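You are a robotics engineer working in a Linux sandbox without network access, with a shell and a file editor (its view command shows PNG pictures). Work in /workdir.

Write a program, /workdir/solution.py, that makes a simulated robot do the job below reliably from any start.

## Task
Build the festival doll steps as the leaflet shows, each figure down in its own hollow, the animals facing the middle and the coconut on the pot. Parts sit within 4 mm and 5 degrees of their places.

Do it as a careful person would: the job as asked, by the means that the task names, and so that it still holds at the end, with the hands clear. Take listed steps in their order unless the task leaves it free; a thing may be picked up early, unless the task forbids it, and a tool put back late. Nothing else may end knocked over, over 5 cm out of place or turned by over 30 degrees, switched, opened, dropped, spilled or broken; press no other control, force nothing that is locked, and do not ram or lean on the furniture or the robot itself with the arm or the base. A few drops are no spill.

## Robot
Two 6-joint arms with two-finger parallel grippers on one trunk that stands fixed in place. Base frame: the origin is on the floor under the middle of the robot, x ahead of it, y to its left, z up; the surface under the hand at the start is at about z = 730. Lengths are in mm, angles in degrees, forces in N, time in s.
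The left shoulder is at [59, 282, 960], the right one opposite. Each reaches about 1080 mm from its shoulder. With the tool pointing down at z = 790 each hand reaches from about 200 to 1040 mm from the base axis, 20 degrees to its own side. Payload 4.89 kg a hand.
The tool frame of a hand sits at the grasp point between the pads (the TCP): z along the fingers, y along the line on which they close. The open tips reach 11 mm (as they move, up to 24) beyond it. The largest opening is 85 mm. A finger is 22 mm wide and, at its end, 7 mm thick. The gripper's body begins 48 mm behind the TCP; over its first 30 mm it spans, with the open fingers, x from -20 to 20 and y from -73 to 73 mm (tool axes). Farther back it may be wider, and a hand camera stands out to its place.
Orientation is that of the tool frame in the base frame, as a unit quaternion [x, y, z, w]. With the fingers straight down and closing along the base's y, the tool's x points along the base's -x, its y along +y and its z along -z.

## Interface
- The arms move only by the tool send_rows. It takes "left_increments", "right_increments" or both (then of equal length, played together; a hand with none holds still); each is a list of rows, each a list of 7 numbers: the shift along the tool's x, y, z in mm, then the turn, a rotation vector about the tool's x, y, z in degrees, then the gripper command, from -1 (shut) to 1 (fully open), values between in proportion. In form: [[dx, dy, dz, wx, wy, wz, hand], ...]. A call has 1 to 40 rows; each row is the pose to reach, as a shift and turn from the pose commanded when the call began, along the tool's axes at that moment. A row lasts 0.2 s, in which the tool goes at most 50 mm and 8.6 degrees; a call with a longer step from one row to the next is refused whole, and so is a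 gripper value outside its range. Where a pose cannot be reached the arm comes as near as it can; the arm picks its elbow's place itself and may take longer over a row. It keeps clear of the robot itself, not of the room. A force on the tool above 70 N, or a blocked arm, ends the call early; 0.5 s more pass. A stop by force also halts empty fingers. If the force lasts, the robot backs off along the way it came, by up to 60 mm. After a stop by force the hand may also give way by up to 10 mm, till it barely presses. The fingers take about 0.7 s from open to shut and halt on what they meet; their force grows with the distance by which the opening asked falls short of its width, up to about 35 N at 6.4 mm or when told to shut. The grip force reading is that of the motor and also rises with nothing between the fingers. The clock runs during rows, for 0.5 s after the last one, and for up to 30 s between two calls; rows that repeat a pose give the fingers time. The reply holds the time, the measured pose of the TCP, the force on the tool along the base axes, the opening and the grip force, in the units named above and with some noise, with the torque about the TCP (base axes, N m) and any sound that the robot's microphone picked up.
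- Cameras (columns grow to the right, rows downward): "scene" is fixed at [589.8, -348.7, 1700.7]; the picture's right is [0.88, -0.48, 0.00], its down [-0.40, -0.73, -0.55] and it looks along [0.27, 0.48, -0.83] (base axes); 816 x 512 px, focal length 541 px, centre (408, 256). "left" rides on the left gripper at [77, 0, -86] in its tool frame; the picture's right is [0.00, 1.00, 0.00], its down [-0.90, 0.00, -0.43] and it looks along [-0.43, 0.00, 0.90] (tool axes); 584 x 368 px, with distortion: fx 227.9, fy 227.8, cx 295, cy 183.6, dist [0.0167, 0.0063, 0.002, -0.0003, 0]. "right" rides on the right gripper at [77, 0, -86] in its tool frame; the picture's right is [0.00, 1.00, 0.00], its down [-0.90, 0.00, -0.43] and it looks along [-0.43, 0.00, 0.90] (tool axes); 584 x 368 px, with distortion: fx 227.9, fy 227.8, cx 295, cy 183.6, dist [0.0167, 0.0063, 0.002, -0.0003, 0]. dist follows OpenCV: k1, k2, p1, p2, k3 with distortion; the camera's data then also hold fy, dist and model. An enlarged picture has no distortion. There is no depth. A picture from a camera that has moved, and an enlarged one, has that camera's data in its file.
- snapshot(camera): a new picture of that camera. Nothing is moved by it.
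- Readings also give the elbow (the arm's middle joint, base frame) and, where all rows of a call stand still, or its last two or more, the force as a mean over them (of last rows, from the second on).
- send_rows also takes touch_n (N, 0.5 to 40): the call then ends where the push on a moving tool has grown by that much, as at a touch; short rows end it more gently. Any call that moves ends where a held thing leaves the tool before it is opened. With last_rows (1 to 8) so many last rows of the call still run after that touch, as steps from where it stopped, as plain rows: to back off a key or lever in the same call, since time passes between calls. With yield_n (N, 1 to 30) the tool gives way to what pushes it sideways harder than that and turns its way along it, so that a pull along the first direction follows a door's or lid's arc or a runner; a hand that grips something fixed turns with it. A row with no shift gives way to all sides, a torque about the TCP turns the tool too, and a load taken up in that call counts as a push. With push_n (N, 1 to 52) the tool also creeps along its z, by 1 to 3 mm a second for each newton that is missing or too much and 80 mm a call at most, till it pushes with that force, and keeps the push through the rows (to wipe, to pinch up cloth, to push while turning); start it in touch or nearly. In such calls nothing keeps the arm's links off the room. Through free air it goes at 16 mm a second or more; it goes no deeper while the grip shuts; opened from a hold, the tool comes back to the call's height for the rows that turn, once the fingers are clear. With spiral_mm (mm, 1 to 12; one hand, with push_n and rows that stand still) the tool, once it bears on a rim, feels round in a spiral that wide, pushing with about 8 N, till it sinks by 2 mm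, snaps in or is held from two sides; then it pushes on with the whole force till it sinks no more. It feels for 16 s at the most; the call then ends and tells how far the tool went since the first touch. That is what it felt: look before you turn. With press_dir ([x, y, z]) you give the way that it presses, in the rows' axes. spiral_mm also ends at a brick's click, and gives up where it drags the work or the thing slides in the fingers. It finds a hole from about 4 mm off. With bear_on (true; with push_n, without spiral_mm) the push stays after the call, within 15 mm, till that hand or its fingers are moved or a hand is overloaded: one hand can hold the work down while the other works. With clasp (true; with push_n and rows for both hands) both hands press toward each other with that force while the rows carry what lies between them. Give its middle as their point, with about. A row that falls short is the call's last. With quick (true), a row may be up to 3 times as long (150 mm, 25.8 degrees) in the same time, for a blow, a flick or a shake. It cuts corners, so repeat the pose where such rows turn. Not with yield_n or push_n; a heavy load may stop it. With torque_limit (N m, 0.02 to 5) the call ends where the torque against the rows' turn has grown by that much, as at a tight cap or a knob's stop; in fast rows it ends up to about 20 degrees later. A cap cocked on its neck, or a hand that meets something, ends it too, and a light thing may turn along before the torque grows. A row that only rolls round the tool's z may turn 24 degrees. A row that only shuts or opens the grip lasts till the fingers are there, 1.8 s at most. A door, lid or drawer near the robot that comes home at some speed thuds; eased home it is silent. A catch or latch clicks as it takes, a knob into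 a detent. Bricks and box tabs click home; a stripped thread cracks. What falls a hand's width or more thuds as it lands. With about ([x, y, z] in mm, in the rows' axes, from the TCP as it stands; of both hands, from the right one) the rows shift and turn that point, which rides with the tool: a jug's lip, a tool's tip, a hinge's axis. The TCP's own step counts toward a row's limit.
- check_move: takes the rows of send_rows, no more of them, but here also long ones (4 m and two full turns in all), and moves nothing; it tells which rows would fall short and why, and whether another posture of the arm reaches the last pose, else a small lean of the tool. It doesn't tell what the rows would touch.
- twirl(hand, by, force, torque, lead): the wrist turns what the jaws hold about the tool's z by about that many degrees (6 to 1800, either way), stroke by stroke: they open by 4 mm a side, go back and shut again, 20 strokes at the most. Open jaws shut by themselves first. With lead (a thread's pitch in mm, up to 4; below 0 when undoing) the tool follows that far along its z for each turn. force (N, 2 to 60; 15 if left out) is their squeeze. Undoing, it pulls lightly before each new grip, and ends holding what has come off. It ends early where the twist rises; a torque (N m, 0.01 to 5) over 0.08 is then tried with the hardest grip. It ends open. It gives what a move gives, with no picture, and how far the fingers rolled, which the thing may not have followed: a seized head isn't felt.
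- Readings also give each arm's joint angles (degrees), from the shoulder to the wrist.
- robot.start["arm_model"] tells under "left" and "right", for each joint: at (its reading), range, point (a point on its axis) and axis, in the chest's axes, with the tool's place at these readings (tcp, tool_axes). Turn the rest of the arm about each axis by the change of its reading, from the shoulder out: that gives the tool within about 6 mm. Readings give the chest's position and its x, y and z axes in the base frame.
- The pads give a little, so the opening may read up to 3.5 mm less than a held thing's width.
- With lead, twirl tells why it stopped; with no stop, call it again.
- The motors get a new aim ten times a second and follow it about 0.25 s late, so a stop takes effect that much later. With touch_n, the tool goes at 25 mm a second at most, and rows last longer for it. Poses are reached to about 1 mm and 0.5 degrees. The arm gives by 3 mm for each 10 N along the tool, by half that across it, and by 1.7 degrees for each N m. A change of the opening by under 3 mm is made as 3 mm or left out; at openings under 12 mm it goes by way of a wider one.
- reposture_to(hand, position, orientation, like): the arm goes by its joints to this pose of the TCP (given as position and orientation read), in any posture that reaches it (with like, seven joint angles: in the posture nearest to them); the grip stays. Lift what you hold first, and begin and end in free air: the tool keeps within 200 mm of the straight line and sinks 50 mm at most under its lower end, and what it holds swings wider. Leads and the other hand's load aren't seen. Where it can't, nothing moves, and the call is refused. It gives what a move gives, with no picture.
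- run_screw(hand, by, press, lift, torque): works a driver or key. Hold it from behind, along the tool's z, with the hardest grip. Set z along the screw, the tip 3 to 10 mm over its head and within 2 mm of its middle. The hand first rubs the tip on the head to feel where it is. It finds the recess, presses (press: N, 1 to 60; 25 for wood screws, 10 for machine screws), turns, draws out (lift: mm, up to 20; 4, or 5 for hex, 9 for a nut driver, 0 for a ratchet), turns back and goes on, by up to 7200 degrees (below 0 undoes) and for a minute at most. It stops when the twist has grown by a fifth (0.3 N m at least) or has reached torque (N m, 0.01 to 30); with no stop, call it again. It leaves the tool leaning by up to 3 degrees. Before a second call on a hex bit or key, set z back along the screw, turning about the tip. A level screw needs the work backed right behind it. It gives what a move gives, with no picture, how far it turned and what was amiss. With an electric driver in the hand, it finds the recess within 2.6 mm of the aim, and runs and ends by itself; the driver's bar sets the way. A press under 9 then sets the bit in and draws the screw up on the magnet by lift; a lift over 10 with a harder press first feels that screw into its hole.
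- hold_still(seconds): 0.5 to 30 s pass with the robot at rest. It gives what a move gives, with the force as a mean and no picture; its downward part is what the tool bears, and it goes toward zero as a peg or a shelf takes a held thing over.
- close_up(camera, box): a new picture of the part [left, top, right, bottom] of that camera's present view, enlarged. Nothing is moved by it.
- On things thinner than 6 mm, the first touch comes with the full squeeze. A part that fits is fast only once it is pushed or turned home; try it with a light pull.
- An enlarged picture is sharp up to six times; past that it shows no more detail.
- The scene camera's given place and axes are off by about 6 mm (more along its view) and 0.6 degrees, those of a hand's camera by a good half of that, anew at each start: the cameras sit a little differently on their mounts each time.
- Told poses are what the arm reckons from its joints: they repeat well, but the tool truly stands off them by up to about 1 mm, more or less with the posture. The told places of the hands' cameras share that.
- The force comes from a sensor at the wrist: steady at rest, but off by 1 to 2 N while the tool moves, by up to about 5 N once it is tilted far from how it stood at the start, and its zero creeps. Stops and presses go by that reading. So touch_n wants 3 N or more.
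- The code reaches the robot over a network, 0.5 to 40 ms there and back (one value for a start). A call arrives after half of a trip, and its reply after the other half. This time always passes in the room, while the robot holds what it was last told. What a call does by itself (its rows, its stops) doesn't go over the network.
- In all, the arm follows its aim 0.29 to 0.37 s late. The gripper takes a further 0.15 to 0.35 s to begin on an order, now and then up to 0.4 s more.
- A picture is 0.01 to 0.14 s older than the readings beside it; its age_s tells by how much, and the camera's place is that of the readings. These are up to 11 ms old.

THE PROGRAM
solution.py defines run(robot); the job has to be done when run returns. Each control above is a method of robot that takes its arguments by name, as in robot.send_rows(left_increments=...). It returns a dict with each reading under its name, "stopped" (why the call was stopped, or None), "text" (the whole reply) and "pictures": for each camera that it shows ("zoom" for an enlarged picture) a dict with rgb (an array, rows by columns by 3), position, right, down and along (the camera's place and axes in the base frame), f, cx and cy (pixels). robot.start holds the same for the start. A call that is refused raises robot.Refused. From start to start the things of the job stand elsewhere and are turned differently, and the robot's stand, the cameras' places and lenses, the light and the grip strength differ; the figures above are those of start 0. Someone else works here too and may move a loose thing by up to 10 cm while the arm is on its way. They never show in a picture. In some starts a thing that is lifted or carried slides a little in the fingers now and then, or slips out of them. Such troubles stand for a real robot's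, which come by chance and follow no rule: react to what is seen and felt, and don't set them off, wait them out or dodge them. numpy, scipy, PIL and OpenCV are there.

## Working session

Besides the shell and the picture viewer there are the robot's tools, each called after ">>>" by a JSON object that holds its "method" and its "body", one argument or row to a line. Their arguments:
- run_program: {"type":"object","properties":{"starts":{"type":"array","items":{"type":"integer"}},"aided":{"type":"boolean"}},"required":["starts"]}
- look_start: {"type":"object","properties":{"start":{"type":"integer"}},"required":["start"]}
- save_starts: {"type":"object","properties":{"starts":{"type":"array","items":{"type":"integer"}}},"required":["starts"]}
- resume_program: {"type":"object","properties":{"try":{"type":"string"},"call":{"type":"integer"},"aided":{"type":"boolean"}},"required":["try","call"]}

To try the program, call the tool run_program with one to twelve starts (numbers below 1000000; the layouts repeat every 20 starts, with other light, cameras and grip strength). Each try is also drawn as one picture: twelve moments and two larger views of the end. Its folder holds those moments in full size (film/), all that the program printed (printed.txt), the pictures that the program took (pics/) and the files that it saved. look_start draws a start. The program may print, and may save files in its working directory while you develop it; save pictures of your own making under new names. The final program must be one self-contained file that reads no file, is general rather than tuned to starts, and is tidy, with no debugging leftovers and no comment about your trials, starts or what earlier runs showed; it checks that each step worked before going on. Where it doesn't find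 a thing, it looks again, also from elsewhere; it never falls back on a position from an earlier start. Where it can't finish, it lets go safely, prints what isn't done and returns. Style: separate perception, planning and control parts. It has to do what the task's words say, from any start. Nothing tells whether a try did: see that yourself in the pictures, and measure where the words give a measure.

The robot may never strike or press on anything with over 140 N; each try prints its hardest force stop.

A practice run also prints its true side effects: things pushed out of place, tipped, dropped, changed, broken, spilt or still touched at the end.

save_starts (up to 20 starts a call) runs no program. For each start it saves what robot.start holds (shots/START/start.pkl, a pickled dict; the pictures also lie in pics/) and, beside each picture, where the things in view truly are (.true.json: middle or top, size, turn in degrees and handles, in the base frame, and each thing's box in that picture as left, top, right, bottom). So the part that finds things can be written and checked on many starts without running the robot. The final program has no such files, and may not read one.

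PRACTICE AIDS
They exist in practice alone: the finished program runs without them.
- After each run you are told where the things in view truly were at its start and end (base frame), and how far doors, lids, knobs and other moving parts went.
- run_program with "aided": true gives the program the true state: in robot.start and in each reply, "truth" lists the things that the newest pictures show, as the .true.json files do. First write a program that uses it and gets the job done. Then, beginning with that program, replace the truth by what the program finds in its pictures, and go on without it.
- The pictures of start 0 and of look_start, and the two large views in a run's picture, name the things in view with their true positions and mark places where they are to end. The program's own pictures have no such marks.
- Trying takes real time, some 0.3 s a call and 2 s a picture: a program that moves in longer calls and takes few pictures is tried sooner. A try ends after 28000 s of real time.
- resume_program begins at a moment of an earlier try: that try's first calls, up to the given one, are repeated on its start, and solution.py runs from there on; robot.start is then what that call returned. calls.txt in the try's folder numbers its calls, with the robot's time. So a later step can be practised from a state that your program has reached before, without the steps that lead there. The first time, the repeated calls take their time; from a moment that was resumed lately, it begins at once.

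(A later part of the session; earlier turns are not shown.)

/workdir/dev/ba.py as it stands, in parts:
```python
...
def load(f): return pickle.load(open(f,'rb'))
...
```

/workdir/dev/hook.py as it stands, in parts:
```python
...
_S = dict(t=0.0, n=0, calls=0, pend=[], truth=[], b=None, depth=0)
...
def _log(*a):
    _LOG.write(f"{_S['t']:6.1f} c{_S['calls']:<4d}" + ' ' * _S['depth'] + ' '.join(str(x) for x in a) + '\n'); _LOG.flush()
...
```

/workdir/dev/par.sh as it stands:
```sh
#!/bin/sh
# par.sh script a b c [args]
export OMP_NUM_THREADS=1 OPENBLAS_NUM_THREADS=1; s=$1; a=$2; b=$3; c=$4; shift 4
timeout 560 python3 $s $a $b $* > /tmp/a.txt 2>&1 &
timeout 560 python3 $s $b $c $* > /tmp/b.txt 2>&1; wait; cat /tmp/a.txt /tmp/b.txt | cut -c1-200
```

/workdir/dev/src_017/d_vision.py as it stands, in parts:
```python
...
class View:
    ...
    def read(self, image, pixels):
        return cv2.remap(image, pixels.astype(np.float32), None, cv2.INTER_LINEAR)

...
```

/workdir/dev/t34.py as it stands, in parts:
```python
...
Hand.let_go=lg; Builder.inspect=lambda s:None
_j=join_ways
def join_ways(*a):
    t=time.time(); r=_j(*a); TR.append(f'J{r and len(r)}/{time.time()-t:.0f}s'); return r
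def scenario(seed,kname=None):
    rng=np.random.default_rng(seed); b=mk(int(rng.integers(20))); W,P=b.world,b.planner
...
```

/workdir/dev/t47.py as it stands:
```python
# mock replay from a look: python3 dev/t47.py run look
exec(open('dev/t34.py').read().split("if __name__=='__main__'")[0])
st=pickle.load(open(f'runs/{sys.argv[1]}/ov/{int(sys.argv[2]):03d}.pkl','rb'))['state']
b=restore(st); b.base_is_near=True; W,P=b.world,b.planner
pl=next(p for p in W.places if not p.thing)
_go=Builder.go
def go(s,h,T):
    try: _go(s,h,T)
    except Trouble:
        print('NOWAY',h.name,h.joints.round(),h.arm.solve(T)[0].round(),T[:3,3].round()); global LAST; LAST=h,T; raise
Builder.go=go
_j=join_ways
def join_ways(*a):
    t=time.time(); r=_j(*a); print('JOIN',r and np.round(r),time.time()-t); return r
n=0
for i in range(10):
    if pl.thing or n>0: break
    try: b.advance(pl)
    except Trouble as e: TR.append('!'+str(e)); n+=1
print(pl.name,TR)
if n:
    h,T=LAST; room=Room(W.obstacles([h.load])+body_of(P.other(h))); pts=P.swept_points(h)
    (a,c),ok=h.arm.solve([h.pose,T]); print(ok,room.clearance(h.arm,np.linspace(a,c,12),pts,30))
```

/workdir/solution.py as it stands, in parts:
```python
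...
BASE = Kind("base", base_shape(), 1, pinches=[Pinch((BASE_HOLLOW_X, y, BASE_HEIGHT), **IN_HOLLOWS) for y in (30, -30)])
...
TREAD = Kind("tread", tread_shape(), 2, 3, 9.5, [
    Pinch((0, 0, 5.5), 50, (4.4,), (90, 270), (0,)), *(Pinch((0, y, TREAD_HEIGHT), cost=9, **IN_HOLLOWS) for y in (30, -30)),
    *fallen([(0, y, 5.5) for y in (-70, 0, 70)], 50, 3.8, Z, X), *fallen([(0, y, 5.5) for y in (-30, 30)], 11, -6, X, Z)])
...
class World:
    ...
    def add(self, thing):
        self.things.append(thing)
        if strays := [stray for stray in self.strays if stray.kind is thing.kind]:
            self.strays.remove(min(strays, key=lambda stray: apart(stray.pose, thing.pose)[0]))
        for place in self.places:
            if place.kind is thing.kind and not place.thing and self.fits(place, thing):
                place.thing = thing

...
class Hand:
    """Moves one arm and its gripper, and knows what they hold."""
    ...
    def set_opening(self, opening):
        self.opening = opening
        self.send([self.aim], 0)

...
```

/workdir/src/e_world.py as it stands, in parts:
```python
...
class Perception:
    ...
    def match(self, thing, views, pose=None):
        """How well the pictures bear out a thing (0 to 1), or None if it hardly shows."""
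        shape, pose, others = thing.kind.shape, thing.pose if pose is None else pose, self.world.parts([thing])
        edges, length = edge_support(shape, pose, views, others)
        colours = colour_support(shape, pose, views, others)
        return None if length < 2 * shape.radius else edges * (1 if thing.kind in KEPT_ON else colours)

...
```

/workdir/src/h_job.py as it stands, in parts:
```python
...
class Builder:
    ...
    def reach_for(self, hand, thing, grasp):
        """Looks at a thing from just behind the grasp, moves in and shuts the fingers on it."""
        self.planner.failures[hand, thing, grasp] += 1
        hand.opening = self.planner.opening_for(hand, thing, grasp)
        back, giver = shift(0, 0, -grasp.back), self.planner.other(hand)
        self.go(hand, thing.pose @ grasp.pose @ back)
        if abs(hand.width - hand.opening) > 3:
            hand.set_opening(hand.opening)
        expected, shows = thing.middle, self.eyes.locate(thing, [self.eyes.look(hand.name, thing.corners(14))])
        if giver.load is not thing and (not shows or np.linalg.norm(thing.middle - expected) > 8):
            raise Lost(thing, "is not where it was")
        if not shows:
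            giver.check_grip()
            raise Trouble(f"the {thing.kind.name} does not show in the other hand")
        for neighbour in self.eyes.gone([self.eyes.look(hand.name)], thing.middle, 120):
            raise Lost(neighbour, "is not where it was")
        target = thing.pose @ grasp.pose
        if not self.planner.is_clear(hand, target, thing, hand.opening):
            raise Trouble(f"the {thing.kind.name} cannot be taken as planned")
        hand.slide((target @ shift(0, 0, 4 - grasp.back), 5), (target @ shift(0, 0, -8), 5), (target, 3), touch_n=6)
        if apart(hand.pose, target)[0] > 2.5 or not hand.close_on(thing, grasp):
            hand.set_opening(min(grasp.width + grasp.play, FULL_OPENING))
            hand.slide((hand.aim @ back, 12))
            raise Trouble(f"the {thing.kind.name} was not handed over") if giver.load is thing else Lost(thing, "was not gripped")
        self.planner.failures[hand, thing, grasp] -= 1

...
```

```bash
cd /workdir && python3 - <<'E'
s=open('dev/t47.py').read(); s=s.replace("_j=join_ways\ndef join_ways(*a):\n    t=time.time(); r=_j(*a); print('JOIN',r and np.round(r),time.time()-t); return r\n",""); open('dev/t47.py','w').write(s)
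E
python3 dev/t47.py 017_start43 73; dev/par.sh dev/t34.py 0 11 22 side
```

```text
top tread ['l:tret13/g11', 'HO', 'J6/0s', 'r:tret45/g10', 'HO', 'l:tret45/g9', 'PUTt0']
ok   0 right side [887 238 752] l90 l:sidt0/g11 HO r:sidt10/g3 PUTt10 3s
ok   1 right side [884 202 752] l90 l:sidt0/g11 HO r:sidt46/g3 PUTt10 2s
ok   2 left side [860 327 752] l90 l:sidt0/g11 HO r:sidt45/g0 HO l:sidt50/g5 PUTt50 5s
ok   3 left side [832 318 752] l90 l:sidt15/g10 HO r:sidt45/g0 HO l:sidt50/g5 PUTt50 5s
ok   4 right side [852 225 752] l90 l:sidt0/g11 HO r:sidt10/g3 PUTt10 2s
ok   5 right side [808 210 752] l90 l:sidt0/g11 HO r:sidt10/g3 PUTt10 2s
ok   6 right side [839 160 752] l90 l:sidt0/g11 HO r:sidt10/g3 PUTt10 J8/3s 24s
ok   7 right side [809 147 752] l90 l:sidt0/g11 HO r:sidt46/g3 PUTt10 2s
ok   8 left side [871 272 752] l90 l:sidt0/g11 HO r:sidt45/g0 HO l:sidt50/g5 PUTt50 5s
ok   9 right side [825 224 752] l90 l:sidt0/g11 HO r:sidt10/g3 PUTt10 J8/4s 26s
ok   10 right side [832 178 752] l90 l:sidt0/g11 HO r:sidt10/g3 PUTt10 3s
ok   11 left side [855 279 752] l90 l:sidt15/g11 PUTt75 2s
ok   12 left side [839 327 752] l90 l:sidt15/g11 PUTt75 2s
ok   13 right side [901 257 752] l90 l:sidt0/g11 HO J5/0s r:sidt46/g3 PUTt10 6s
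ok   14 right side [896 192 752] l90 l:sidt0/g11 HO r:sidt57/g2 PUTt40 4s
ok   15 right side [871 149 752] l90 l:sidt0/g11 HO r:sidt10/g3 PUTt10 2s
ok   16 right side [877 185 752] l90 l:sidt0/g11 HO r:sidt10/g3 PUTt10 J9/5s 31s
ok   17 right side [884 145 752] l90 l:sidt0/g11 HO r:sidt46/g3 PUTt10 2s
ok   18 left side [896 270 752] l90 l:sidt15/g11 PUTt75 2s
ok   19 left side [795 314 752] l90 l:sidt0/g10 HO r:sidt45/g0 HO l:sidt50/g5 PUTt50 7s
ok   20 left side [876 247 752] l90 l:sidt0/g11 HO r:sidt45/g0 HO l:sidt50/g5 PUTt50 7s
ok   21 right side [834 169 752] l90 l:sidt0/g11 HO r:sidt10/g3 PUTt10 3s
```

```bash
cd /workdir && dev/par.sh dev/t34.py 0 8 16 apron
```

```text
ok   0 apron [791 202 752] l90 l:aprt0/g11 HO r:aprt52/g2 PUTt30 3s
ok   1 apron [863 235 752] l90 l:aprt0/g11 HO J6/0s r:aprt52/g2 PUTt30 5s
ok   2 apron [779 267 752] l90 l:aprt0/g11 HO r:aprt48/g1 PUTt20 3s
ok   3 apron [785 229 752] l90 l:aprt0/g11 HO r:aprt48/g1 PUTt20 2s
ok   4 apron [854 276 752] l90 l:aprt0/g11 HO J6/0s r:aprt52/g2 PUTt30 4s
ok   5 apron [741 253 752] l90 l:aprt0/g11 HO r:aprt48/g1 PUTt20 2s
ok   6 apron [796 229 752] l90 l:aprt0/g11 HO r:aprt48/g1 PUTt20 3s
ok   7 apron [780 282 752] l90 l:aprt0/g11 HO r:aprt48/g1 PUTt20 2s
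ok   8 apron [803 289 752] l90 l:aprt0/g11 HO r:aprt52/g2 PUTt30 4s
FAIL 9 apron [845 289 752] l90 l:tret0/g0 SD0 l:tret0/g0 SD0 l:tret0/g0 SD0 l:tret0/g0 SD0 l:tret0/g0 SD0 l:tret0/g0 SD0 l:tret0/g0 SD0 3s
ok   10 apron [773 255 752] l90 l:aprt0/g11 HO r:aprt48/g1 PUTt20 3s
ok   11 apron [835 242 752] l90 l:aprt0/g11 HO r:aprt57/g2 PUTt40 3s
ok   12 apron [770 273 752] l90 l:aprt0/g11 HO r:aprt48/g1 PUTt20 3s
ok   13 apron [835 177 752] l90 l:aprt0/g11 HO J7/0s r:aprt52/g2 PUTt30 5s
ok   14 apron [811 250 752] l90 l:aprt0/g11 HO r:aprt52/g2 PUTt30 2s
ok   15 apron [847 236 752] l90 l:aprt15/g11 HO J8/1s r:aprt20/g1 PUTt20 J6/2s 55s
```

```bash
cd /workdir && dev/par.sh dev/t34.py 0 7 14 arch
```

```text
ok   0 arch [890 243 752] l90 l:arct0/g11 HO J6/0s r:arct45/g0 HO l:arct30/g2 PUTt30 7s
ok   1 arch [847 208 752] l90 l:arct0/g11 HO r:arct69/g5 PUTt60 27s
ok   2 arch [871 249 752] l90 l:arct15/g11 HO r:arct30/g5 PUTt60 5s
ok   3 arch [840 205 752] l90 l:arct0/g11 HO J6/0s r:arct69/g5 J19/46s PUTt60 71s
ok   4 arch [901 210 752] l90 l:arct0/g11 HO r:arct45/g0 HO l:arct30/g2 PUTt30 4s
ok   5 arch [883 236 752] l90 l:arct0/g11 HO r:arct69/g4 PUTt60 3s
ok   6 arch [870 197 752] l90 l:arct0/g11 HO r:arct69/g5 PUTt60 22s
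ok   7 arch [881 183 752] l90 l:arct0/g11 HO r:arct45/g0 HO l:arct30/g2 PUTt30 6s
ok   8 arch [891 217 752] l90 l:arct0/g11 HO r:arct45/g0 HO l:arct30/g2 PUTt30 5s
ok   9 arch [865 189 752] l90 l:arct0/g11 HO J6/0s r:arct30/g5 PUTt60 5s
ok   10 arch [881 213 752] l90 l:arct0/g11 HO J5/0s r:arct69/g5 PUTt60 4s
ok   11 arch [909 246 752] l90 l:arct0/g11 HO r:arct45/g0 HO l:arct30/g2 PUTt30 5s
ok   12 arch [866 214 752] l90 l:arct0/g11 HO r:arct69/g4 PUTt60 19s
ok   13 arch [846 221 752] l90 r:arct0/g11 HO l:arct52/g2 PUTt30 8s
```

```bash
cd /workdir && cat > dev/stress.py <<'E'

# ---------------- DEV STRESS ----------------
_send = Hand.send
def _stress_send(h, poses, rest=2, **g):
    b = _S['b']
    if h.load and h.load.kind is not BASE and _S.get('carry') and _S.get('tag') not in _S.setdefault('rolled', set()) and len(poses) > 5:
        _S['rolled'].add(_S['tag'])
        rng = _S.setdefault('rng', np.random.default_rng(int(abs(h.robot.start['pictures']['scene']['rgb'].sum())) % 2**31))
        k = h.load.kind
        if rng.random() < (0.25 if k.is_figure else 0.25 if k is TREAD else 0.12):
            n = 1 + int(rng.random() * len(poses)); _log('PROVOKE', k.name, n, len(poses))
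            _send(h, poses[:n], 0); t, h.load = h.load, None
            h.set_opening(h.width + 10); _send(h, [h.aim], 1); h.load = t; h.set_opening(0)
            _log('PROVOKE failed'); return _send(h, poses[n - 1:], rest, **g)
    return _send(h, poses, rest, **g)
Hand.send = _stress_send
_travel = Hand.travel
def _stress_travel(h, c):
    _S['carry'] = 1
    try: return _travel(h, c)
    finally: _S['carry'] = 0
Hand.travel = _stress_travel
E
cat > dev/mk.sh <<'E'
#!/bin/sh
cd /workdir; cat src/*.py > solution.py; [ "$1" = final ] || cat dev/hook.py >> solution.py; [ "$1" = stress ] && cat dev/stress.py >> solution.py; python3 -c "exec(open('solution.py').read())"
E
rm -rf ov log.txt; cat dev/t26.py | head -n 30; cat dev/t28.py | head -n 40
```

```text
exec(open('dev/dl.py').read())
import resource
def redo(r):
    L=looks(r); log=open(r+'/log.txt').read().split('\n'); sc=[n for n,c in L if c=='scene'][0]
    ref=[Thing(KN[n],T) for n,T in rv(r,23).state['things']]; out=[]; T0=time.time()
    def step(kinds,ns,area):
        b=restore(rv(r,ns[-1]).state); W,E=b.world,b.eyes; W.things=[t for t in W.things if t.kind not in kinds]; n0=len(W.things); t0=time.time()
        vs=[rv(r,n) for n in ns]; E.discover(kinds,vs,area); o=[]
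        for t in W.things[n0:]:
            d,a=min((apart(t.pose,x.pose@s) for x in ref if x.kind is t.kind for s in t.kind.spins),key=sum)
            m=E.match(t,vs)
            if d>2.5 or (a>4 and t.kind.fold) or m<.4: o.append(f'{t.kind.name[:6]}({d:.0f}mm {a:.0f}d m{m:.2f})')
        out.append(f'{kinds[0].name[:4]}:{time.time()-t0:.0f}s '+' '.join(o)+''.join(' !'+k.name for k in W.missing(kinds)))
    step([BASE],[1],(WORK_AREA["left"] - 270 * Y, 150 * X, 200 * Y)); step([LEAFLET],[2],(WORK_AREA["left"] + 300 * X, 130 * X, 250 * Y))
    for k,n,ns,h in((BOARD_TRAY,7,[8,9],'left'),(FIGURE_TRAY,14,range(15,23),'right')):
        step([k],[n],(WORK_AREA[h],200*X,200*Y)); tray=[t for t in ref if t.kind is k][0]
        step(KEPT_ON[k],ns,(np.r_[tray.middle[:2],TRAY_Z],175*tray.pose[:3,0],160*tray.pose[:3,1]))
    print(r[5:],' | '.join(out),resource.getrusage(0).ru_maxrss//1000,'MB',flush=True)
for r in sys.argv[1:]: redo(r)
exec(open('dev/dl.py').read())
ims=[]
for r,ns,reach in (('runs/014_start5',(25,26),125),('runs/014_start17',(57,58),125),('runs/014_start2',range(66,74),125)):
    vs=[rv(r,n) for n in ns]; b=restore(vs[-1].state); W,E=b.world,b.eyes; t0=time.time(); n0=len(W.things)
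    mid={'5':(905,500),'7':(850,300),'2':(883,-39)}[r[-1]]
    E.discover(PARTS,vs,(np.r_[mid,TRAY_Z],reach*X,reach*Y),True)
    for t in W.things[n0:]: print(r,t.kind.name,t.middle,heading(t.pose),lean(t.pose),E.match(t,vs),time.time()-t0)
    ims+=[draw(v,W.parts()) for v in (vs if len(vs)==2 else (vs[2],vs[6]))]
cv2.imwrite('view/a.png',np.vstack([np.hstack(ims[k::2]) for k in range(2)]))
```

```bash
cd /workdir && export OMP_NUM_THREADS=1 OPENBLAS_NUM_THREADS=1; (timeout 560 python3 dev/t26.py runs/017_start4[0-3] runs/017_start48 > /tmp/a.txt 2>&1 &) ; timeout 560 python3 dev/t26.py runs/017_start4[4-79] > /tmp/b.txt 2>&1; sleep 5; cat /tmp/a.txt /tmp/b.txt | cut -c1-220
```

```text
017_start40 base:1s base(8mm 0d m0.79) | leaf:1s leafle(24mm 179d m0.58) | tray:1s  | trea:5s  | tray:1s  | arch:25s basket(0mm 7d m0.49) 298 MB
017_start41 base:1s base(9mm 0d m0.59) | leaf:1s  | tray:1s  | trea:4s side(0mm 0d m0.40) | tray:1s  | arch:22s basket(0mm 28d m0.55) 304 MB
017_start42 base:1s base(7mm 0d m0.72) | leaf:1s leafle(29mm 2d m0.44) | tray:1s  | trea:5s  | tray:1s  | arch:21s  304 MB
017_start43 base:1s base(10mm 0d m0.68) | leaf:1s  | tray:1s  | trea:5s  | tray:1s  | arch:21s  304 MB
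017_start48 base:1s base(5mm 0d m0.62) | leaf:1s leafle(14mm 1d m0.55) | tray:1s  | trea:4s  | tray:1s  | arch:22s  304 MB
017_start44 base:1s base(4mm 1d m0.69) | leaf:1s  | tray:1s  | trea:5s side(1mm 0d m0.28) | tray:1s  | arch:24s tower(0mm 0d m0.39) 295 MB
017_start45 base:1s base(5mm 0d m0.84) | leaf:1s  | tray:1s  | trea:5s  | tray:1s  | arch:21s basket(0mm 7d m0.48) 309 MB
017_start46 base:1s  | leaf:1s  | tray:1s  | trea:4s  | tray:1s  | arch:24s  309 MB
017_start47 base:1s base(6mm 0d m0.67) | leaf:1s  | tray:1s  | trea:5s apron(0mm 0d m0.38) | tray:1s  | arch:22s tower(0mm 0d m0.37) 309 MB
017_start49 base:1s base(4mm 0d m0.84) | leaf:1s  | tray:1s  | trea:5s  | tray:1s  | arch:22s basket(0mm 5d m0.53) 309 MB
```

```bash
cd /workdir && dev/mk.sh stress && rm -rf dev/src_018 ov log.txt && cp -r src dev/src_018 && du -sh runs && df -h /workdir | tail -n 1
```

```text
4.2G	runs
/dev/vda        252G  5.7G   76G   7% /
```

>>> {"method": "run_program", "body": {
  "starts": [50,51,52,53,54,55,56,57,58,59],
  "aided": true
}}

```text
start 50: the program ran to its end; ended at 1576 s after 640 calls; force stops 0; side effects: none; picture: runs/018_start50/film.png
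truly, at the start (base frame, mm): grooved stand base middle [852.0, 221.0, 739.0], turned -95.0 degrees; stepped side middle [901.0, 504.0, 805.0], turned -92.0 degrees; stepped side middle [940.0, 503.0, 805.0], turned -92.0 degrees; patterned apron middle [862.0, 506.0, 752.0], turned -92.0 degrees; painted arch middle [969.0, -119.0, 795.0], turned -97.0 degrees; stand tread middle [664.0, 513.0, 743.0], turned -92.0 degrees; stand tread middle [738.0, 510.0, 743.0], turned -92.0 degrees; stand tread middle [812.0, 508.0, 743.0], turned -92.0 degrees; toy parrot middle [877.0, -107.0, 764.0], turned -7.0 degrees; toy pot middle [698.0, -145.0, 756.0], turned -97.0 degrees; toy parrot middle [803.0, 23.0, 764.0], turned -7.0 degrees; toy elephant middle [773.0, -215.0, 761.0], turned 173.0 degrees; toy tower middle [887.0, -48.0, 767.0], turned -97.0 degrees; toy elephant middle [719.0, 34.0, 761.0], turned 173.0 degrees; toy cow middle [792.0, -96.0, 765.0], turned -7.0 degrees; toy drum middle [713.0, -26.0, 761.0], turned -97.0 degrees
truly, at the end (base frame, mm): grooved stand base middle [817.0, 223.0, 739.0], turned -95.0 degrees; stepped side middle [850.0, 319.0, 802.0], turned -5.0 degrees; stepped side middle [832.0, 123.0, 802.0], turned -5.0 degrees; patterned apron middle [765.0, 228.0, 763.0], turned -95.0 degrees; painted arch middle [915.0, 215.0, 889.0], turned -95.0 degrees; stand tread middle [882.0, 217.0, 863.0], turned -95.0 degrees; stand tread middle [778.0, 227.0, 783.0], turned -95.0 degrees; stand tread middle [831.0, 222.0, 823.0], turned -95.0 degrees; toy parrot middle [888.0, 279.0, 889.0], turned -95.0 degrees; toy pot middle [882.0, 217.0, 881.0], turned -123.0 degrees; toy parrot middle [876.0, 154.0, 889.0], turned 85.0 degrees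; toy elephant middle [836.0, 279.0, 846.0], turned -94.0 degrees; toy tower middle [831.0, 222.0, 852.0], turned -96.0 degrees; toy elephant middle [826.0, 164.0, 846.0], turned 84.0 degrees; toy cow middle [783.0, 284.0, 810.0], turned -94.0 degrees; toy drum middle [779.0, 226.0, 806.0], turned -91.0 degrees
low tread: the tread slipped out of the fingers
top tread: the tread is not where it was
coconut: the coconut slipped out of the fingers
coconut: the lamp is not where it was
coconut: the coconut does not go into its place
coconut: the coconut slipped out of the fingers
tower: the tower slipped out of the fingers
left lamp: the lamp slipped out of the fingers
Not done: coconut
sim 1576 cpu 494 wall 5723 calls 640 pics 266 MB 387

start 51: the program ran to its end; ended at 686 s after 292 calls; force stops 0; side effects: none; picture: runs/018_start51/film.png
truly, at the start (base frame, mm): grooved stand base middle [830.0, 226.0, 739.0], turned -91.0 degrees; stepped side middle [903.0, 540.0, 805.0], turned -95.0 degrees; stepped side middle [942.0, 537.0, 805.0], turned -95.0 degrees; patterned apron middle [864.0, 543.0, 752.0], turned -95.0 degrees; painted arch middle [968.0, -84.0, 795.0], turned -83.0 degrees; stand tread middle [667.0, 560.0, 743.0], turned -95.0 degrees; stand tread middle [740.0, 554.0, 743.0], turned -95.0 degrees; stand tread middle [814.0, 547.0, 743.0], turned -95.0 degrees; toy parrot middle [877.0, -94.0, 764.0], turned 7.0 degrees; toy pot middle [712.0, -174.0, 756.0], turned -83.0 degrees; toy parrot middle [774.0, 15.0, 764.0], turned 7.0 degrees; toy elephant middle [801.0, -224.0, 761.0], turned -173.0 degrees; toy tower middle [872.0, -34.0, 767.0], turned -83.0 degrees; toy elephant middle [689.0, 5.0, 761.0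], turned -173.0 degrees; toy cow middle [791.0, -104.0, 765.0], turned 7.0 degrees; toy drum middle [698.0, -54.0, 761.0], turned -83.0 degrees
truly, at the end (base frame, mm): grooved stand base middle [830.0, 227.0, 739.0], turned -92.0 degrees; stepped side middle [851.0, 129.0, 802.0], turned -2.0 degrees; stepped side middle [857.0, 325.0, 802.0], turned -2.0 degrees; patterned apron middle [865.0, 544.0, 752.0], turned -95.0 degrees; painted arch middle [1026.0, -50.0, 745.0], turned -84.0 degrees; stand tread middle [667.0, 560.0, 743.0], turned -95.0 degrees; stand tread middle [741.0, 554.0, 743.0], turned -95.0 degrees; stand tread middle [814.0, 548.0, 743.0], turned -95.0 degrees; toy parrot middle [762.0, -55.0, 764.0], turned 2.0 degrees; toy pot middle [712.0, -174.0, 756.0], turned -83.0 degrees; toy parrot middle [774.0, 15.0, 764.0], turned 7.0 degrees; toy elephant middle [801.0, -224.0, 761.0], turned -173.0 degrees; toy tower middle [872.0, -34.0, 767.0], turned -83.0 degrees; toy elephant middle [689.0, 5.0, 761.0], turned -173.0 degrees; toy cow middle [791.0, -104.0, 765.0], turned 7.0 degrees; toy drum middle [698.0, -54.0, 761.0], turned -83.0 degrees
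left side: the side slipped out of the fingers
left side: the side is not where it was
right side: the side does not sit right
arch: the arch slipped out of the fingers
arch: the parrot is not where it was
Not done: arch, apron, low tread, middle tread, top tread, pot, left parrot, right parrot, coconut, tower, left elephant, right elephant, drum, left cow, right cow, basket, left lamp, right lamp
sim 686 cpu 215 wall 2446 calls 292 pics 111 MB 375

start 52: the program ran to its end; ended at 1720 s after 685 calls; force stops 0; side effects: none; picture: runs/018_start52/film.png
truly, at the start (base frame, mm): grooved stand base middle [808.0, 237.0, 739.0], turned -93.0 degrees; stepped side middle [902.0, 522.0, 805.0], turned -91.0 degrees; stepped side middle [941.0, 522.0, 805.0], turned -91.0 degrees; patterned apron middle [863.0, 523.0, 752.0], turned -91.0 degrees; painted arch middle [963.0, -86.0, 795.0], turned -89.0 degrees; stand tread middle [665.0, 525.0, 743.0], turned -91.0 degrees; stand tread middle [739.0, 524.0, 743.0], turned -91.0 degrees; stand tread middle [813.0, 523.0, 743.0], turned -91.0 degrees; toy parrot middle [871.0, -87.0, 764.0], turned 1.0 degrees; toy pot middle [699.0, -150.0, 756.0], turned -89.0 degrees; toy parrot middle [779.0, 31.0, 764.0], turned 1.0 degrees; toy elephant middle [783.0, -209.0, 761.0], turned -179.0 degrees; toy tower middle [872.0, -27.0, 767.0], turned -89.0 degrees; toy elephant middle [694.0, 30.0, 761.0], turned -179.0 degrees; toy cow middle [785.0, -89.0, 765.0], turned 1.0 degrees; toy drum middle [697.0, -30.0, 761.0], turned -89.0 degrees
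truly, at the end (base frame, mm): grooved stand base middle [808.0, 236.0, 739.0], turned -93.0 degrees; stepped side middle [837.0, 333.0, 802.0], turned -3.0 degrees; stepped side middle [827.0, 137.0, 802.0], turned -3.0 degrees; patterned apron middle [755.0, 239.0, 763.0], turned -93.0 degrees; painted arch middle [906.0, 231.0, 889.0], turned -93.0 degrees; stand tread middle [820.0, 236.0, 823.0], turned -93.0 degrees; stand tread middle [872.0, 233.0, 863.0], turned -93.0 degrees; stand tread middle [769.0, 238.0, 783.0], turned -93.0 degrees; toy parrot middle [875.0, 294.0, 889.0], turned -101.0 degrees; toy pot middle [872.0, 233.0, 881.0], turned -104.0 degrees; toy parrot middle [869.0, 171.0, 889.0], turned 89.0 degrees; toy elephant middle [817.0, 178.0, 846.0], turned 86.0 degrees; toy tower middle [820.0, 236.0, 852.0], turned 86.0 degrees; toy elephant middle [823.0, 294.0, 846.0], turned -92.0 degrees; toy cow middle [765.0, 181.0, 810.0], turned 88.0 degrees; toy drum middle [770.0, 239.0, 806.0], turned -83.0 degrees
apron: the apron slipped out of the fingers
middle tread: the tread slipped out of the fingers
top tread: the tread slipped out of the fingers
tower: the tower slipped out of the fingers
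right cow: the cow slipped out of the fingers
right cow: the lamp is not where it was
right parrot: the parrot was not gripped
right parrot: the parrot does not sit right
The doll steps are built.
sim 1720 cpu 627 wall 6318 calls 685 pics 308 MB 442

start 53: the program ran to its end; ended at 3590 s after 899 calls; force stops 0; side effects: go fruit on the floor; picture: runs/018_start53/film.png
truly, at the start (base frame, mm): grooved stand base middle [833.0, 224.0, 739.0], turned -94.0 degrees; stepped side middle [901.0, 520.0, 805.0], turned -89.0 degrees; stepped side middle [940.0, 521.0, 805.0], turned -89.0 degrees; patterned apron middle [862.0, 519.0, 752.0], turned -89.0 degrees; painted arch middle [968.0, -77.0, 795.0], turned -87.0 degrees; stand tread middle [664.0, 514.0, 743.0], turned -89.0 degrees; stand tread middle [738.0, 516.0, 743.0], turned -89.0 degrees; stand tread middle [812.0, 517.0, 743.0], turned -89.0 degrees; toy parrot middle [876.0, -82.0, 764.0], turned 3.0 degrees; toy pot middle [707.0, -152.0, 756.0], turned -87.0 degrees; toy parrot middle [779.0, 33.0, 764.0], turned 3.0 degrees; toy elephant middle [793.0, -207.0, 761.0], turned -177.0 degrees; toy tower middle [875.0, -22.0, 767.0], turned -87.0 degrees; toy elephant middle [695.0, 28.0, 761.0], turned -177.0 degrees; toy cow middle [790.0, -87.0, 765.0], turned 3.0 degrees; toy drum middle [700.0, -32.0, 761.0], turned -87.0 degrees
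truly, at the end (base frame, mm): grooved stand base middle [817.0, 225.0, 739.0], turned -94.0 degrees; stepped side middle [849.0, 321.0, 802.0], turned -4.0 degrees; stepped side middle [834.0, 125.0, 802.0], turned -4.0 degrees; patterned apron middle [765.0, 228.0, 763.0], turned -94.0 degrees; painted arch middle [916.0, 218.0, 889.0], turned -94.0 degrees; stand tread middle [779.0, 228.0, 783.0], turned -94.0 degrees; stand tread middle [830.0, 223.0, 823.0], turned -95.0 degrees; stand tread middle [882.0, 220.0, 863.0], turned -94.0 degrees; toy parrot middle [877.0, 159.0, 889.0], turned 87.0 degrees; toy pot middle [883.0, 221.0, 881.0], turned -117.0 degrees; toy parrot middle [887.0, 281.0, 889.0], turned -94.0 degrees; toy elephant middle [825.0, 166.0, 846.0], turned 84.0 degrees; toy tower middle [831.0, 223.0, 852.0], turned -95.0 degrees; toy elephant middle [835.0, 281.0, 846.0], turned -93.0 degrees; toy cow middle [783.0, 285.0, 810.0], turned -95.0 degrees; toy drum middle [780.0, 227.0, 806.0], turned -117.0 degrees
left parrot: the parrot slipped out of the fingers
left elephant: the elephant slipped out of the fingers
drum: the drum slipped out of the fingers
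basket: the basket slipped out of the fingers
basket: the basket could not be found again
basket: no basket is left
basket: no basket is left
basket: no basket is left
basket: no basket is left
basket: no basket is left
basket: no basket is left
basket: no basket is left
basket: no basket is left
basket: no basket is left
basket: no basket is left
basket: no basket is left
basket: no basket is left
basket: no basket is left
basket: no basket is left
basket: no basket is left
basket: no basket is left
basket: no basket is left
apron: the apron cannot be taken as it seems to lie
apron: the apron cannot be taken as it seems to lie
apron: the apron cannot be taken as it seems to lie
apron: the apron cannot be taken as it seems to lie
apron: the apron cannot be taken as it seems to lie
apron: the apron cannot be taken as it seems to lie
apron: the apron cannot be taken as it seems to lie
Not done: basket
sim 3590 cpu 2062 wall 13266 calls 899 pics 412 MB 468

start 54: the program ran to its end; ended at 1281 s after 544 calls; force stops 0; side effects: go elephant on the floor; picture: runs/018_start54/film.png
truly, at the start (base frame, mm): grooved stand base middle [840.0, 220.0, 739.0], turned -90.0 degrees; stepped side middle [923.0, 500.0, 805.0], turned -88.0 degrees; stepped side middle [962.0, 502.0, 805.0], turned -88.0 degrees; patterned apron middle [884.0, 499.0, 752.0], turned -88.0 degrees; painted arch middle [946.0, -78.0, 795.0], turned -92.0 degrees; stand tread middle [686.0, 493.0, 743.0], turned -88.0 degrees; stand tread middle [760.0, 495.0, 743.0], turned -88.0 degrees; stand tread middle [834.0, 498.0, 743.0], turned -88.0 degrees; toy parrot middle [854.0, -75.0, 764.0], turned -2.0 degrees; toy pot middle [680.0, -130.0, 756.0], turned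 -92.0 degrees; toy parrot middle [768.0, 48.0, 764.0], turned -2.0 degrees; toy elephant middle [761.0, -192.0, 761.0], turned 178.0 degrees; toy tower middle [858.0, -15.0, 767.0], turned -92.0 degrees; toy elephant middle [683.0, 50.0, 761.0], turned 178.0 degrees; toy cow middle [769.0, -72.0, 765.0], turned -2.0 degrees; toy drum middle [683.0, -10.0, 761.0], turned -92.0 degrees
truly, at the end (base frame, mm): grooved stand base middle [839.0, 220.0, 739.0], turned -90.0 degrees; stepped side middle [864.0, 318.0, 802.0], turned 0.0 degrees; stepped side middle [863.0, 121.0, 802.0], turned 0.0 degrees; patterned apron middle [787.0, 220.0, 763.0], turned -90.0 degrees; painted arch middle [938.0, 219.0, 889.0], turned -90.0 degrees; stand tread middle [800.0, 219.0, 783.0], turned -90.0 degrees; stand tread middle [852.0, 219.0, 823.0], turned -91.0 degrees; stand tread middle [904.0, 219.0, 863.0], turned -90.0 degrees; toy parrot middle [904.0, 282.0, 889.0], turned -90.0 degrees; toy pot middle [904.0, 219.0, 881.0], turned -97.0 degrees; toy parrot middle [903.0, 158.0, 889.0], turned 91.0 degrees; toy elephant middle [627.0, -239.0, 22.0], turned 140.0 degrees; toy tower middle [852.0, 219.0, 852.0], turned -91.0 degrees; toy elephant middle [853.0, 277.0, 846.0], turned -90.0 degrees; toy cow middle [800.0, 277.0, 810.0], turned -90.0 degrees; toy drum middle [800.0, 219.0, 806.0], turned -91.0 degrees
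low tread: the tread slipped out of the fingers
tower: the tower slipped out of the fingers
left elephant: the elephant slipped out of the fingers
right elephant: the elephant slipped out of the fingers
right elephant: the elephant could not be found again
right elephant: no elephant is left
right elephant: no elephant is left
right elephant: no elephant is left
right elephant: no elephant is left
right elephant: no elephant is left
right elephant: no elephant is left
right elephant: no elephant is left
right elephant: no elephant is left
right elephant: no elephant is left
right elephant: no elephant is left
right elephant: no elephant is left
right elephant: no elephant is left
right elephant: no elephant is left
right elephant: no elephant is left
right elephant: no elephant is left
right elephant: no elephant is left
right elephant: no elephant is left
right lamp: the lamp slipped out of the fingers
Not done: right elephant
sim 1281 cpu 505 wall 4943 calls 544 pics 255 MB 455

start 55: the program ran to its end; ended at 2136 s after 531 calls; force stops 0; side effects: none; picture: runs/018_start55/film.png
truly, at the start (base frame, mm): grooved stand base middle [840.0, 217.0, 739.0], turned -94.0 degrees; stepped side middle [908.0, 523.0, 805.0], turned -85.0 degrees; stepped side middle [947.0, 526.0, 805.0], turned -85.0 degrees; patterned apron middle [869.0, 519.0, 752.0], turned -85.0 degrees; painted arch middle [951.0, -107.0, 795.0], turned -94.0 degrees; stand tread middle [672.0, 501.0, 743.0], turned -85.0 degrees; stand tread middle [746.0, 508.0, 743.0], turned -85.0 degrees; stand tread middle [819.0, 515.0, 743.0], turned -85.0 degrees; toy parrot middle [859.0, -101.0, 764.0], turned -4.0 degrees; toy pot middle [683.0, -151.0, 756.0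], turned -94.0 degrees; toy parrot middle [777.0, 24.0, 764.0], turned -4.0 degrees; toy elephant middle [762.0, -216.0, 761.0], turned 176.0 degrees; toy tower middle [865.0, -42.0, 767.0], turned -94.0 degrees; toy elephant middle [692.0, 29.0, 761.0], turned 176.0 degrees; toy cow middle [773.0, -96.0, 765.0], turned -4.0 degrees; toy drum middle [690.0, -31.0, 761.0], turned -94.0 degrees
truly, at the end (base frame, mm): grooved stand base middle [840.0, 217.0, 739.0], turned -94.0 degrees; stepped side middle [871.0, 313.0, 802.0], turned -3.0 degrees; stepped side middle [859.0, 117.0, 802.0], turned -4.0 degrees; patterned apron middle [788.0, 220.0, 763.0], turned -93.0 degrees; painted arch middle [939.0, 211.0, 889.0], turned -93.0 degrees; stand tread middle [802.0, 219.0, 783.0], turned -94.0 degrees; stand tread middle [804.0, 228.0, 794.0], turned -93.0 degrees; stand tread middle [854.0, 216.0, 823.0], turned -94.0 degrees; toy parrot middle [859.0, -101.0, 764.0], turned -4.0 degrees; toy pot middle [683.0, -151.0, 756.0], turned -94.0 degrees; toy parrot middle [777.0, 24.0, 764.0], turned -4.0 degrees; toy elephant middle [762.0, -216.0, 761.0], turned 176.0 degrees; toy tower middle [865.0, -42.0, 767.0], turned -94.0 degrees; toy elephant middle [692.0, 29.0, 761.0], turned 176.0 degrees; toy cow middle [774.0, -96.0, 765.0], turned -4.0 degrees; toy drum middle [690.0, -31.0, 761.0], turned -94.0 degrees
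top tread: the tread was not gripped
top tread: the tread slipped out of the fingers
top tread: the tread cannot be taken as it seems to lie
top tread: the tread cannot be taken as it seems to lie
top tread: the tread cannot be taken as it seems to lie
top tread: the tread cannot be taken as it seems to lie
top tread: the tread cannot be taken as it seems to lie
top tread: the tread cannot be taken as it seems to lie
top tread: the tread cannot be taken as it seems to lie
top tread: the tread cannot be taken as it seems to lie
low tread: the tread cannot be taken as it seems to lie
low tread: the tread cannot be taken as it seems to lie
low tread: the tread cannot be taken as it seems to lie
low tread: the tread cannot be taken as it seems to lie
low tread: the tread cannot be taken as it seems to lie
low tread: the tread cannot be taken as it seems to lie
low tread: the tread cannot be taken as it seems to lie
low tread: the tread cannot be taken as it seems to lie
low tread: the tread cannot be taken as it seems to lie
Not done: low tread, top tread, pot, left parrot, right parrot, coconut, tower, left elephant, right elephant, drum, left cow, right cow, basket, left lamp, right lamp
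sim 2136 cpu 1144 wall 7274 calls 531 pics 229 MB 372

start 56: the program ran to its end; ended at 1815 s after 678 calls; force stops 0; side effects: none; picture: runs/018_start56/film.png
truly, at the start (base frame, mm): grooved stand base middle [816.0, 224.0, 739.0], turned -91.0 degrees; stepped side middle [909.0, 516.0, 805.0], turned -96.0 degrees; stepped side middle [948.0, 512.0, 805.0], turned -96.0 degrees; patterned apron middle [870.0, 520.0, 752.0], turned -96.0 degrees; painted arch middle [990.0, -68.0, 795.0], turned -83.0 degrees; stand tread middle [673.0, 540.0, 743.0], turned -96.0 degrees; stand tread middle [747.0, 533.0, 743.0], turned -96.0 degrees; stand tread middle [821.0, 525.0, 743.0], turned -96.0 degrees; toy parrot middle [899.0, -79.0, 764.0], turned 7.0 degrees; toy pot middle [734.0, -159.0, 756.0], turned -83.0 degrees; toy parrot middle [795.0, 29.0, 764.0], turned 7.0 degrees; toy elephant middle [824.0, -209.0, 761.0], turned -173.0 degrees; toy tower middle [893.0, -19.0, 767.0], turned -83.0 degrees; toy elephant middle [711.0, 19.0, 761.0], turned -173.0 degrees; toy cow middle [813.0, -90.0, 765.0], turned 7.0 degrees; toy drum middle [720.0, -40.0, 761.0], turned -83.0 degrees
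truly, at the end (base frame, mm): grooved stand base middle [783.0, 224.0, 739.0], turned -91.0 degrees; stepped side middle [810.0, 322.0, 802.0], turned -1.0 degrees; stepped side middle [805.0, 126.0, 802.0], turned -1.0 degrees; patterned apron middle [730.0, 225.0, 763.0], turned -91.0 degrees; painted arch middle [881.0, 221.0, 889.0], turned -91.0 degrees; stand tread middle [744.0, 226.0, 783.0], turned -91.0 degrees; stand tread middle [848.0, 223.0, 863.0], turned -91.0 degrees; stand tread middle [796.0, 223.0, 823.0], turned -91.0 degrees; toy parrot middle [846.0, 160.0, 889.0], turned 88.0 degrees; toy pot middle [847.0, 223.0, 881.0], turned -64.0 degrees; toy parrot middle [848.0, 284.0, 889.0], turned -92.0 degrees; toy elephant middle [794.0, 165.0, 846.0], turned 87.0 degrees; toy tower middle [795.0, 223.0, 852.0], turned 178.0 degrees; toy elephant middle [797.0, 281.0, 846.0], turned -91.0 degrees; toy cow middle [813.0, -90.0, 765.0], turned 7.0 degrees; toy drum middle [720.0, 536.0, 761.0], turned -25.0 degrees
left side: the side slipped out of the fingers
apron: the apron slipped out of the fingers
left parrot: the parrot slipped out of the fingers
right parrot: the basket is not where it was
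right parrot: the parrot was not gripped
tower: the tower slipped out of the fingers
tower: the tower has slid too far in the fingers
left elephant: the elephant slipped out of the fingers
drum: the drum slipped out of the fingers
drum: the tread is not where it was
apron: the lamp is not where it was
Not done: apron, drum, left cow, right cow, basket, left lamp, right lamp
sim 1815 cpu 662 wall 6848 calls 678 pics 284 MB 386

start 57: the program ran to its end; ended at 2325 s after 858 calls; force stops 0; side effects: none; picture: runs/018_start57/film.png
truly, at the start (base frame, mm): grooved stand base middle [840.0, 220.0, 739.0], turned -90.0 degrees; stepped side middle [918.0, 498.0, 805.0], turned -92.0 degrees; stepped side middle [957.0, 497.0, 805.0], turned -92.0 degrees; patterned apron middle [879.0, 500.0, 752.0], turned -92.0 degrees; painted arch middle [952.0, -96.0, 795.0], turned -95.0 degrees; stand tread middle [681.0, 505.0, 743.0], turned -92.0 degrees; stand tread middle [755.0, 503.0, 743.0], turned -92.0 degrees; stand tread middle [829.0, 501.0, 743.0], turned -92.0 degrees; toy parrot middle [860.0, -88.0, 764.0], turned -5.0 degrees; toy pot middle [682.0, -132.0, 756.0], turned -95.0 degrees; toy parrot middle [781.0, 40.0, 764.0], turned -5.0 degrees; toy elephant middle [760.0, -199.0, 761.0], turned 175.0 degrees; toy tower middle [868.0, -28.0, 767.0], turned -95.0 degrees; toy elephant middle [697.0, 47.0, 761.0], turned 175.0 degrees; toy cow middle [775.0, -80.0, 765.0], turned -5.0 degrees; toy drum middle [693.0, -12.0, 761.0], turned -95.0 degrees
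truly, at the end (base frame, mm): grooved stand base middle [840.0, 220.0, 739.0], turned -90.0 degrees; stepped side middle [864.0, 318.0, 802.0], turned 0.0 degrees; stepped side middle [863.0, 122.0, 802.0], turned 0.0 degrees; patterned apron middle [786.0, 219.0, 763.0], turned -90.0 degrees; painted arch middle [938.0, 220.0, 889.0], turned -90.0 degrees; stand tread middle [801.0, 219.0, 783.0], turned -90.0 degrees; stand tread middle [853.0, 219.0, 823.0], turned -90.0 degrees; stand tread middle [904.0, 219.0, 863.0], turned -90.0 degrees; toy parrot middle [904.0, 157.0, 889.0], turned 90.0 degrees; toy pot middle [905.0, 219.0, 881.0], turned -97.0 degrees; toy parrot middle [905.0, 281.0, 889.0], turned -90.0 degrees; toy elephant middle [853.0, 277.0, 846.0], turned -89.0 degrees; toy tower middle [853.0, 219.0, 852.0], turned -89.0 degrees; toy elephant middle [853.0, 161.0, 846.0], turned 88.0 degrees; toy cow middle [800.0, 160.0, 810.0], turned 90.0 degrees; toy drum middle [801.0, 219.0, 806.0], turned -90.0 degrees
left parrot: the parrot slipped out of the fingers
left parrot: the parrot cannot be taken as planned
left parrot: the parrot is not where it was
right parrot: the parrot slipped out of the fingers
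right cow: the cow slipped out of the fingers
right cow: the cow cannot be taken as it seems to lie
right cow: the cow cannot be taken as it seems to lie
right cow: the cow cannot be taken as it seems to lie
right cow: the cow cannot be taken as it seems to lie
right cow: the cow cannot be taken as it seems to lie
right cow: the cow cannot be taken as it seems to lie
right cow: the cow cannot be taken as it seems to lie
right cow: the cow cannot be taken as it seems to lie
right cow: the cow cannot be taken as it seems to lie
basket: the basket cannot be taken as it seems to lie
basket: the basket cannot be taken as it seems to lie
basket: the basket cannot be taken as it seems to lie
basket: the basket cannot be taken as it seems to lie
basket: the basket cannot be taken as it seems to lie
basket: the basket cannot be taken as it seems to lie
basket: the basket cannot be taken as it seems to lie
basket: the basket cannot be taken as it seems to lie
basket: the basket cannot be taken as it seems to lie
basket: the basket cannot be taken as it seems to lie
Not done: right cow, basket
sim 2325 cpu 988 wall 8508 calls 858 pics 434 MB 385

start 58: the program ran to its end; ended at 1756 s after 671 calls; force stops 0; side effects: go elephant on the floor; picture: runs/018_start58/film.png
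truly, at the start (base frame, mm): grooved stand base middle [832.0, 209.0, 739.0], turned -87.0 degrees; stepped side middle [929.0, 495.0, 805.0], turned -90.0 degrees; stepped side middle [968.0, 495.0, 805.0], turned -90.0 degrees; patterned apron middle [890.0, 496.0, 752.0], turned -90.0 degrees; painted arch middle [958.0, -109.0, 795.0], turned -93.0 degrees; stand tread middle [692.0, 497.0, 743.0], turned -90.0 degrees; stand tread middle [766.0, 496.0, 743.0], turned -90.0 degrees; stand tread middle [840.0, 496.0, 743.0], turned -90.0 degrees; toy parrot middle [866.0, -104.0, 764.0], turned -3.0 degrees; toy pot middle [690.0, -154.0, 756.0], turned -93.0 degrees; toy parrot middle [783.0, 21.0, 764.0], turned -3.0 degrees; toy elephant middle [770.0, -218.0, 761.0], turned 177.0 degrees; toy tower middle [872.0, -44.0, 767.0], turned -93.0 degrees; toy elephant middle [699.0, 26.0, 761.0], turned 177.0 degrees; toy cow middle [780.0, -99.0, 765.0], turned -3.0 degrees; toy drum middle [697.0, -34.0, 761.0], turned -93.0 degrees
truly, at the end (base frame, mm): grooved stand base middle [832.0, 209.0, 739.0], turned -87.0 degrees; stepped side middle [851.0, 308.0, 802.0], turned 3.0 degrees; stepped side middle [862.0, 113.0, 802.0], turned 3.0 degrees; patterned apron middle [779.0, 206.0, 763.0], turned -87.0 degrees; painted arch middle [931.0, 214.0, 889.0], turned -87.0 degrees; stand tread middle [794.0, 207.0, 783.0], turned -87.0 degrees; stand tread middle [845.0, 210.0, 823.0], turned -87.0 degrees; stand tread middle [897.0, 213.0, 863.0], turned -87.0 degrees; toy parrot middle [894.0, 276.0, 889.0], turned -88.0 degrees; toy pot middle [896.0, 213.0, 881.0], turned -111.0 degrees; toy parrot middle [900.0, 151.0, 889.0], turned 96.0 degrees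; toy elephant middle [842.0, 268.0, 846.0], turned -86.0 degrees; toy elephant middle [766.0, 464.0, 21.0], turned -68.0 degrees; toy cow middle [797.0, 148.0, 810.0], turned 95.0 degrees; toy drum middle [795.0, 207.0, 806.0], turned -88.0 degrees; toy cow middle [791.0, 266.0, 810.0], turned -86.0 degrees
middle tread: the tread slipped out of the fingers
tower: the tower slipped out of the fingers
tower: the tower cannot be taken as it seems to lie
tower: the tower cannot be taken as it seems to lie
tower: the tower cannot be taken as it seems to lie
tower: the tower cannot be taken as it seems to lie
tower: the tower cannot be taken as it seems to lie
tower: the tower cannot be taken as it seems to lie
tower: the tower cannot be taken as it seems to lie
tower: the tower cannot be taken as it seems to lie
left elephant: the elephant slipped out of the fingers
left elephant: the elephant could not be found again
right elephant: no elephant is left
right elephant: no elephant is left
right elephant: no elephant is left
right elephant: no elephant is left
right elephant: no elephant is left
right elephant: no elephant is left
right elephant: no elephant is left
right elephant: no elephant is left
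right elephant: no elephant is left
right elephant: no elephant is left
right elephant: no elephant is left
right elephant: no elephant is left
right elephant: no elephant is left
right elephant: no elephant is left
right elephant: no elephant is left
right elephant: no elephant is left
right elephant: no elephant is left
right elephant: no elephant is left
right elephant: no elephant is left
right elephant: no elephant is left
right lamp: the lamp slipped out of the fingers
Not done: tower, right elephant
sim 1756 cpu 775 wall 6181 calls 671 pics 335 MB 450

start 59: the program ran to its end; ended at 1682 s after 714 calls; force stops 0; side effects: none; picture: runs/018_start59/film.png
truly, at the start (base frame, mm): grooved stand base middle [831.0, 233.0, 739.0], turned -88.0 degrees; stepped side middle [915.0, 519.0, 805.0], turned -89.0 degrees; stepped side middle [954.0, 519.0, 805.0], turned -89.0 degrees; patterned apron middle [876.0, 518.0, 752.0], turned -89.0 degrees; painted arch middle [965.0, -69.0, 795.0], turned -89.0 degrees; stand tread middle [678.0, 513.0, 743.0], turned -89.0 degrees; stand tread middle [752.0, 515.0, 743.0], turned -89.0 degrees; stand tread middle [826.0, 516.0, 743.0], turned -89.0 degrees; toy parrot middle [873.0, -71.0, 764.0], turned 1.0 degrees; toy pot middle [701.0, -134.0, 756.0], turned -89.0 degrees; toy parrot middle [781.0, 47.0, 764.0], turned 1.0 degrees; toy elephant middle [786.0, -193.0, 761.0], turned -179.0 degrees; toy tower middle [874.0, -11.0, 767.0], turned -89.0 degrees; toy elephant middle [696.0, 46.0, 761.0], turned -179.0 degrees; toy cow middle [787.0, -73.0, 765.0], turned 1.0 degrees; toy drum middle [699.0, -14.0, 761.0], turned -89.0 degrees
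truly, at the end (base frame, mm): grooved stand base middle [831.0, 233.0, 739.0], turned -88.0 degrees; stepped side middle [852.0, 332.0, 802.0], turned 2.0 degrees; stepped side middle [859.0, 136.0, 802.0], turned 2.0 degrees; patterned apron middle [778.0, 231.0, 763.0], turned -88.0 degrees; painted arch middle [930.0, 237.0, 889.0], turned -88.0 degrees; stand tread middle [792.0, 231.0, 783.0], turned -88.0 degrees; stand tread middle [896.0, 235.0, 863.0], turned -88.0 degrees; stand tread middle [844.0, 233.0, 823.0], turned -88.0 degrees; toy parrot middle [898.0, 172.0, 889.0], turned 95.0 degrees; toy pot middle [897.0, 235.0, 881.0], turned -71.0 degrees; toy parrot middle [894.0, 297.0, 889.0], turned -90.0 degrees; toy elephant middle [846.0, 175.0, 846.0], turned 91.0 degrees; toy tower middle [845.0, 233.0, 852.0], turned -88.0 degrees; toy elephant middle [843.0, 291.0, 846.0], turned -87.0 degrees; toy cow middle [791.0, 289.0, 810.0], turned -87.0 degrees; toy drum middle [793.0, 231.0, 806.0], turned -95.0 degrees
left side: the side slipped out of the fingers
right side: the side is not where it was
top tread: the tread slipped out of the fingers
right elephant: the elephant slipped out of the fingers
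basket: the basket is not where it was
basket: the basket slipped out of the fingers
left lamp: the lamp slipped out of the fingers
right parrot: the parrot was not gripped
The doll steps are built.
sim 1682 cpu 583 wall 6303 calls 714 pics 319 MB 445
```

```bash
cd /workdir && cat > dev/ev.py <<'E'
import sys,re
# compact event list: python3 dev/ev.py run [from_call to_call]
lo,hi=(int(x) for x in (sys.argv[2:]+['0','9999'])[:2]) if len(sys.argv)>2 else (0,9999)
for l in open(f'runs/{sys.argv[1]}/log.txt'):
    m=re.match(r'\s*[\d.]+ c(\d+)\s*(.*)',l)
    if not m: print(l.rstrip()[:150]); continue
    c,t=int(m[1]),m[2]
    if c<lo or c>hi: continue
    if t.startswith('look '): last=t.split()[1]; continue
    if t.startswith(('travel','gone [] \n','inhand','check_grip')) or t.strip()=='gone []' or t.startswith('slide') and 'touch_n' not in t: continue
    if t.startswith('slide'): t='slide '+t.split()[2]+' '+t[t.index('err'):t.index(']')+1].replace('err ','')
    if t.startswith('measure'): t=re.sub(r' off .*','',t)
    if t.startswith('seated'): t=re.sub(r' seat \[.*?\]','',t)
    print(f'c{c}/{globals().get("last","")}',t[:140])
E
grep -c PROVOKE runs/018*/log.txt; python3 dev/ev.py 018_start50 | grep -n -E "PROVOKE|FILL coconut|FILL tower" | head
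```

```text
runs/018_start50/log.txt:4
runs/018_start51/log.txt:2
runs/018_start52/log.txt:5
runs/018_start53/log.txt:4
runs/018_start54/log.txt:5
runs/018_start55/log.txt:1
runs/018_start56/log.txt:4
runs/018_start57/log.txt:2
runs/018_start58/log.txt:4
runs/018_start59/log.txt:7
79:c114/50 PROVOKE tread 6 13
162:c256/102 ==== FILL coconut cpu180
168:c263/104 PROVOKE coconut 5 17
258:c438/180 ==== FILL tower cpu335
264:c444/182 PROVOKE tower 3 18
347:c559/224 PROVOKE lamp 9 20
```

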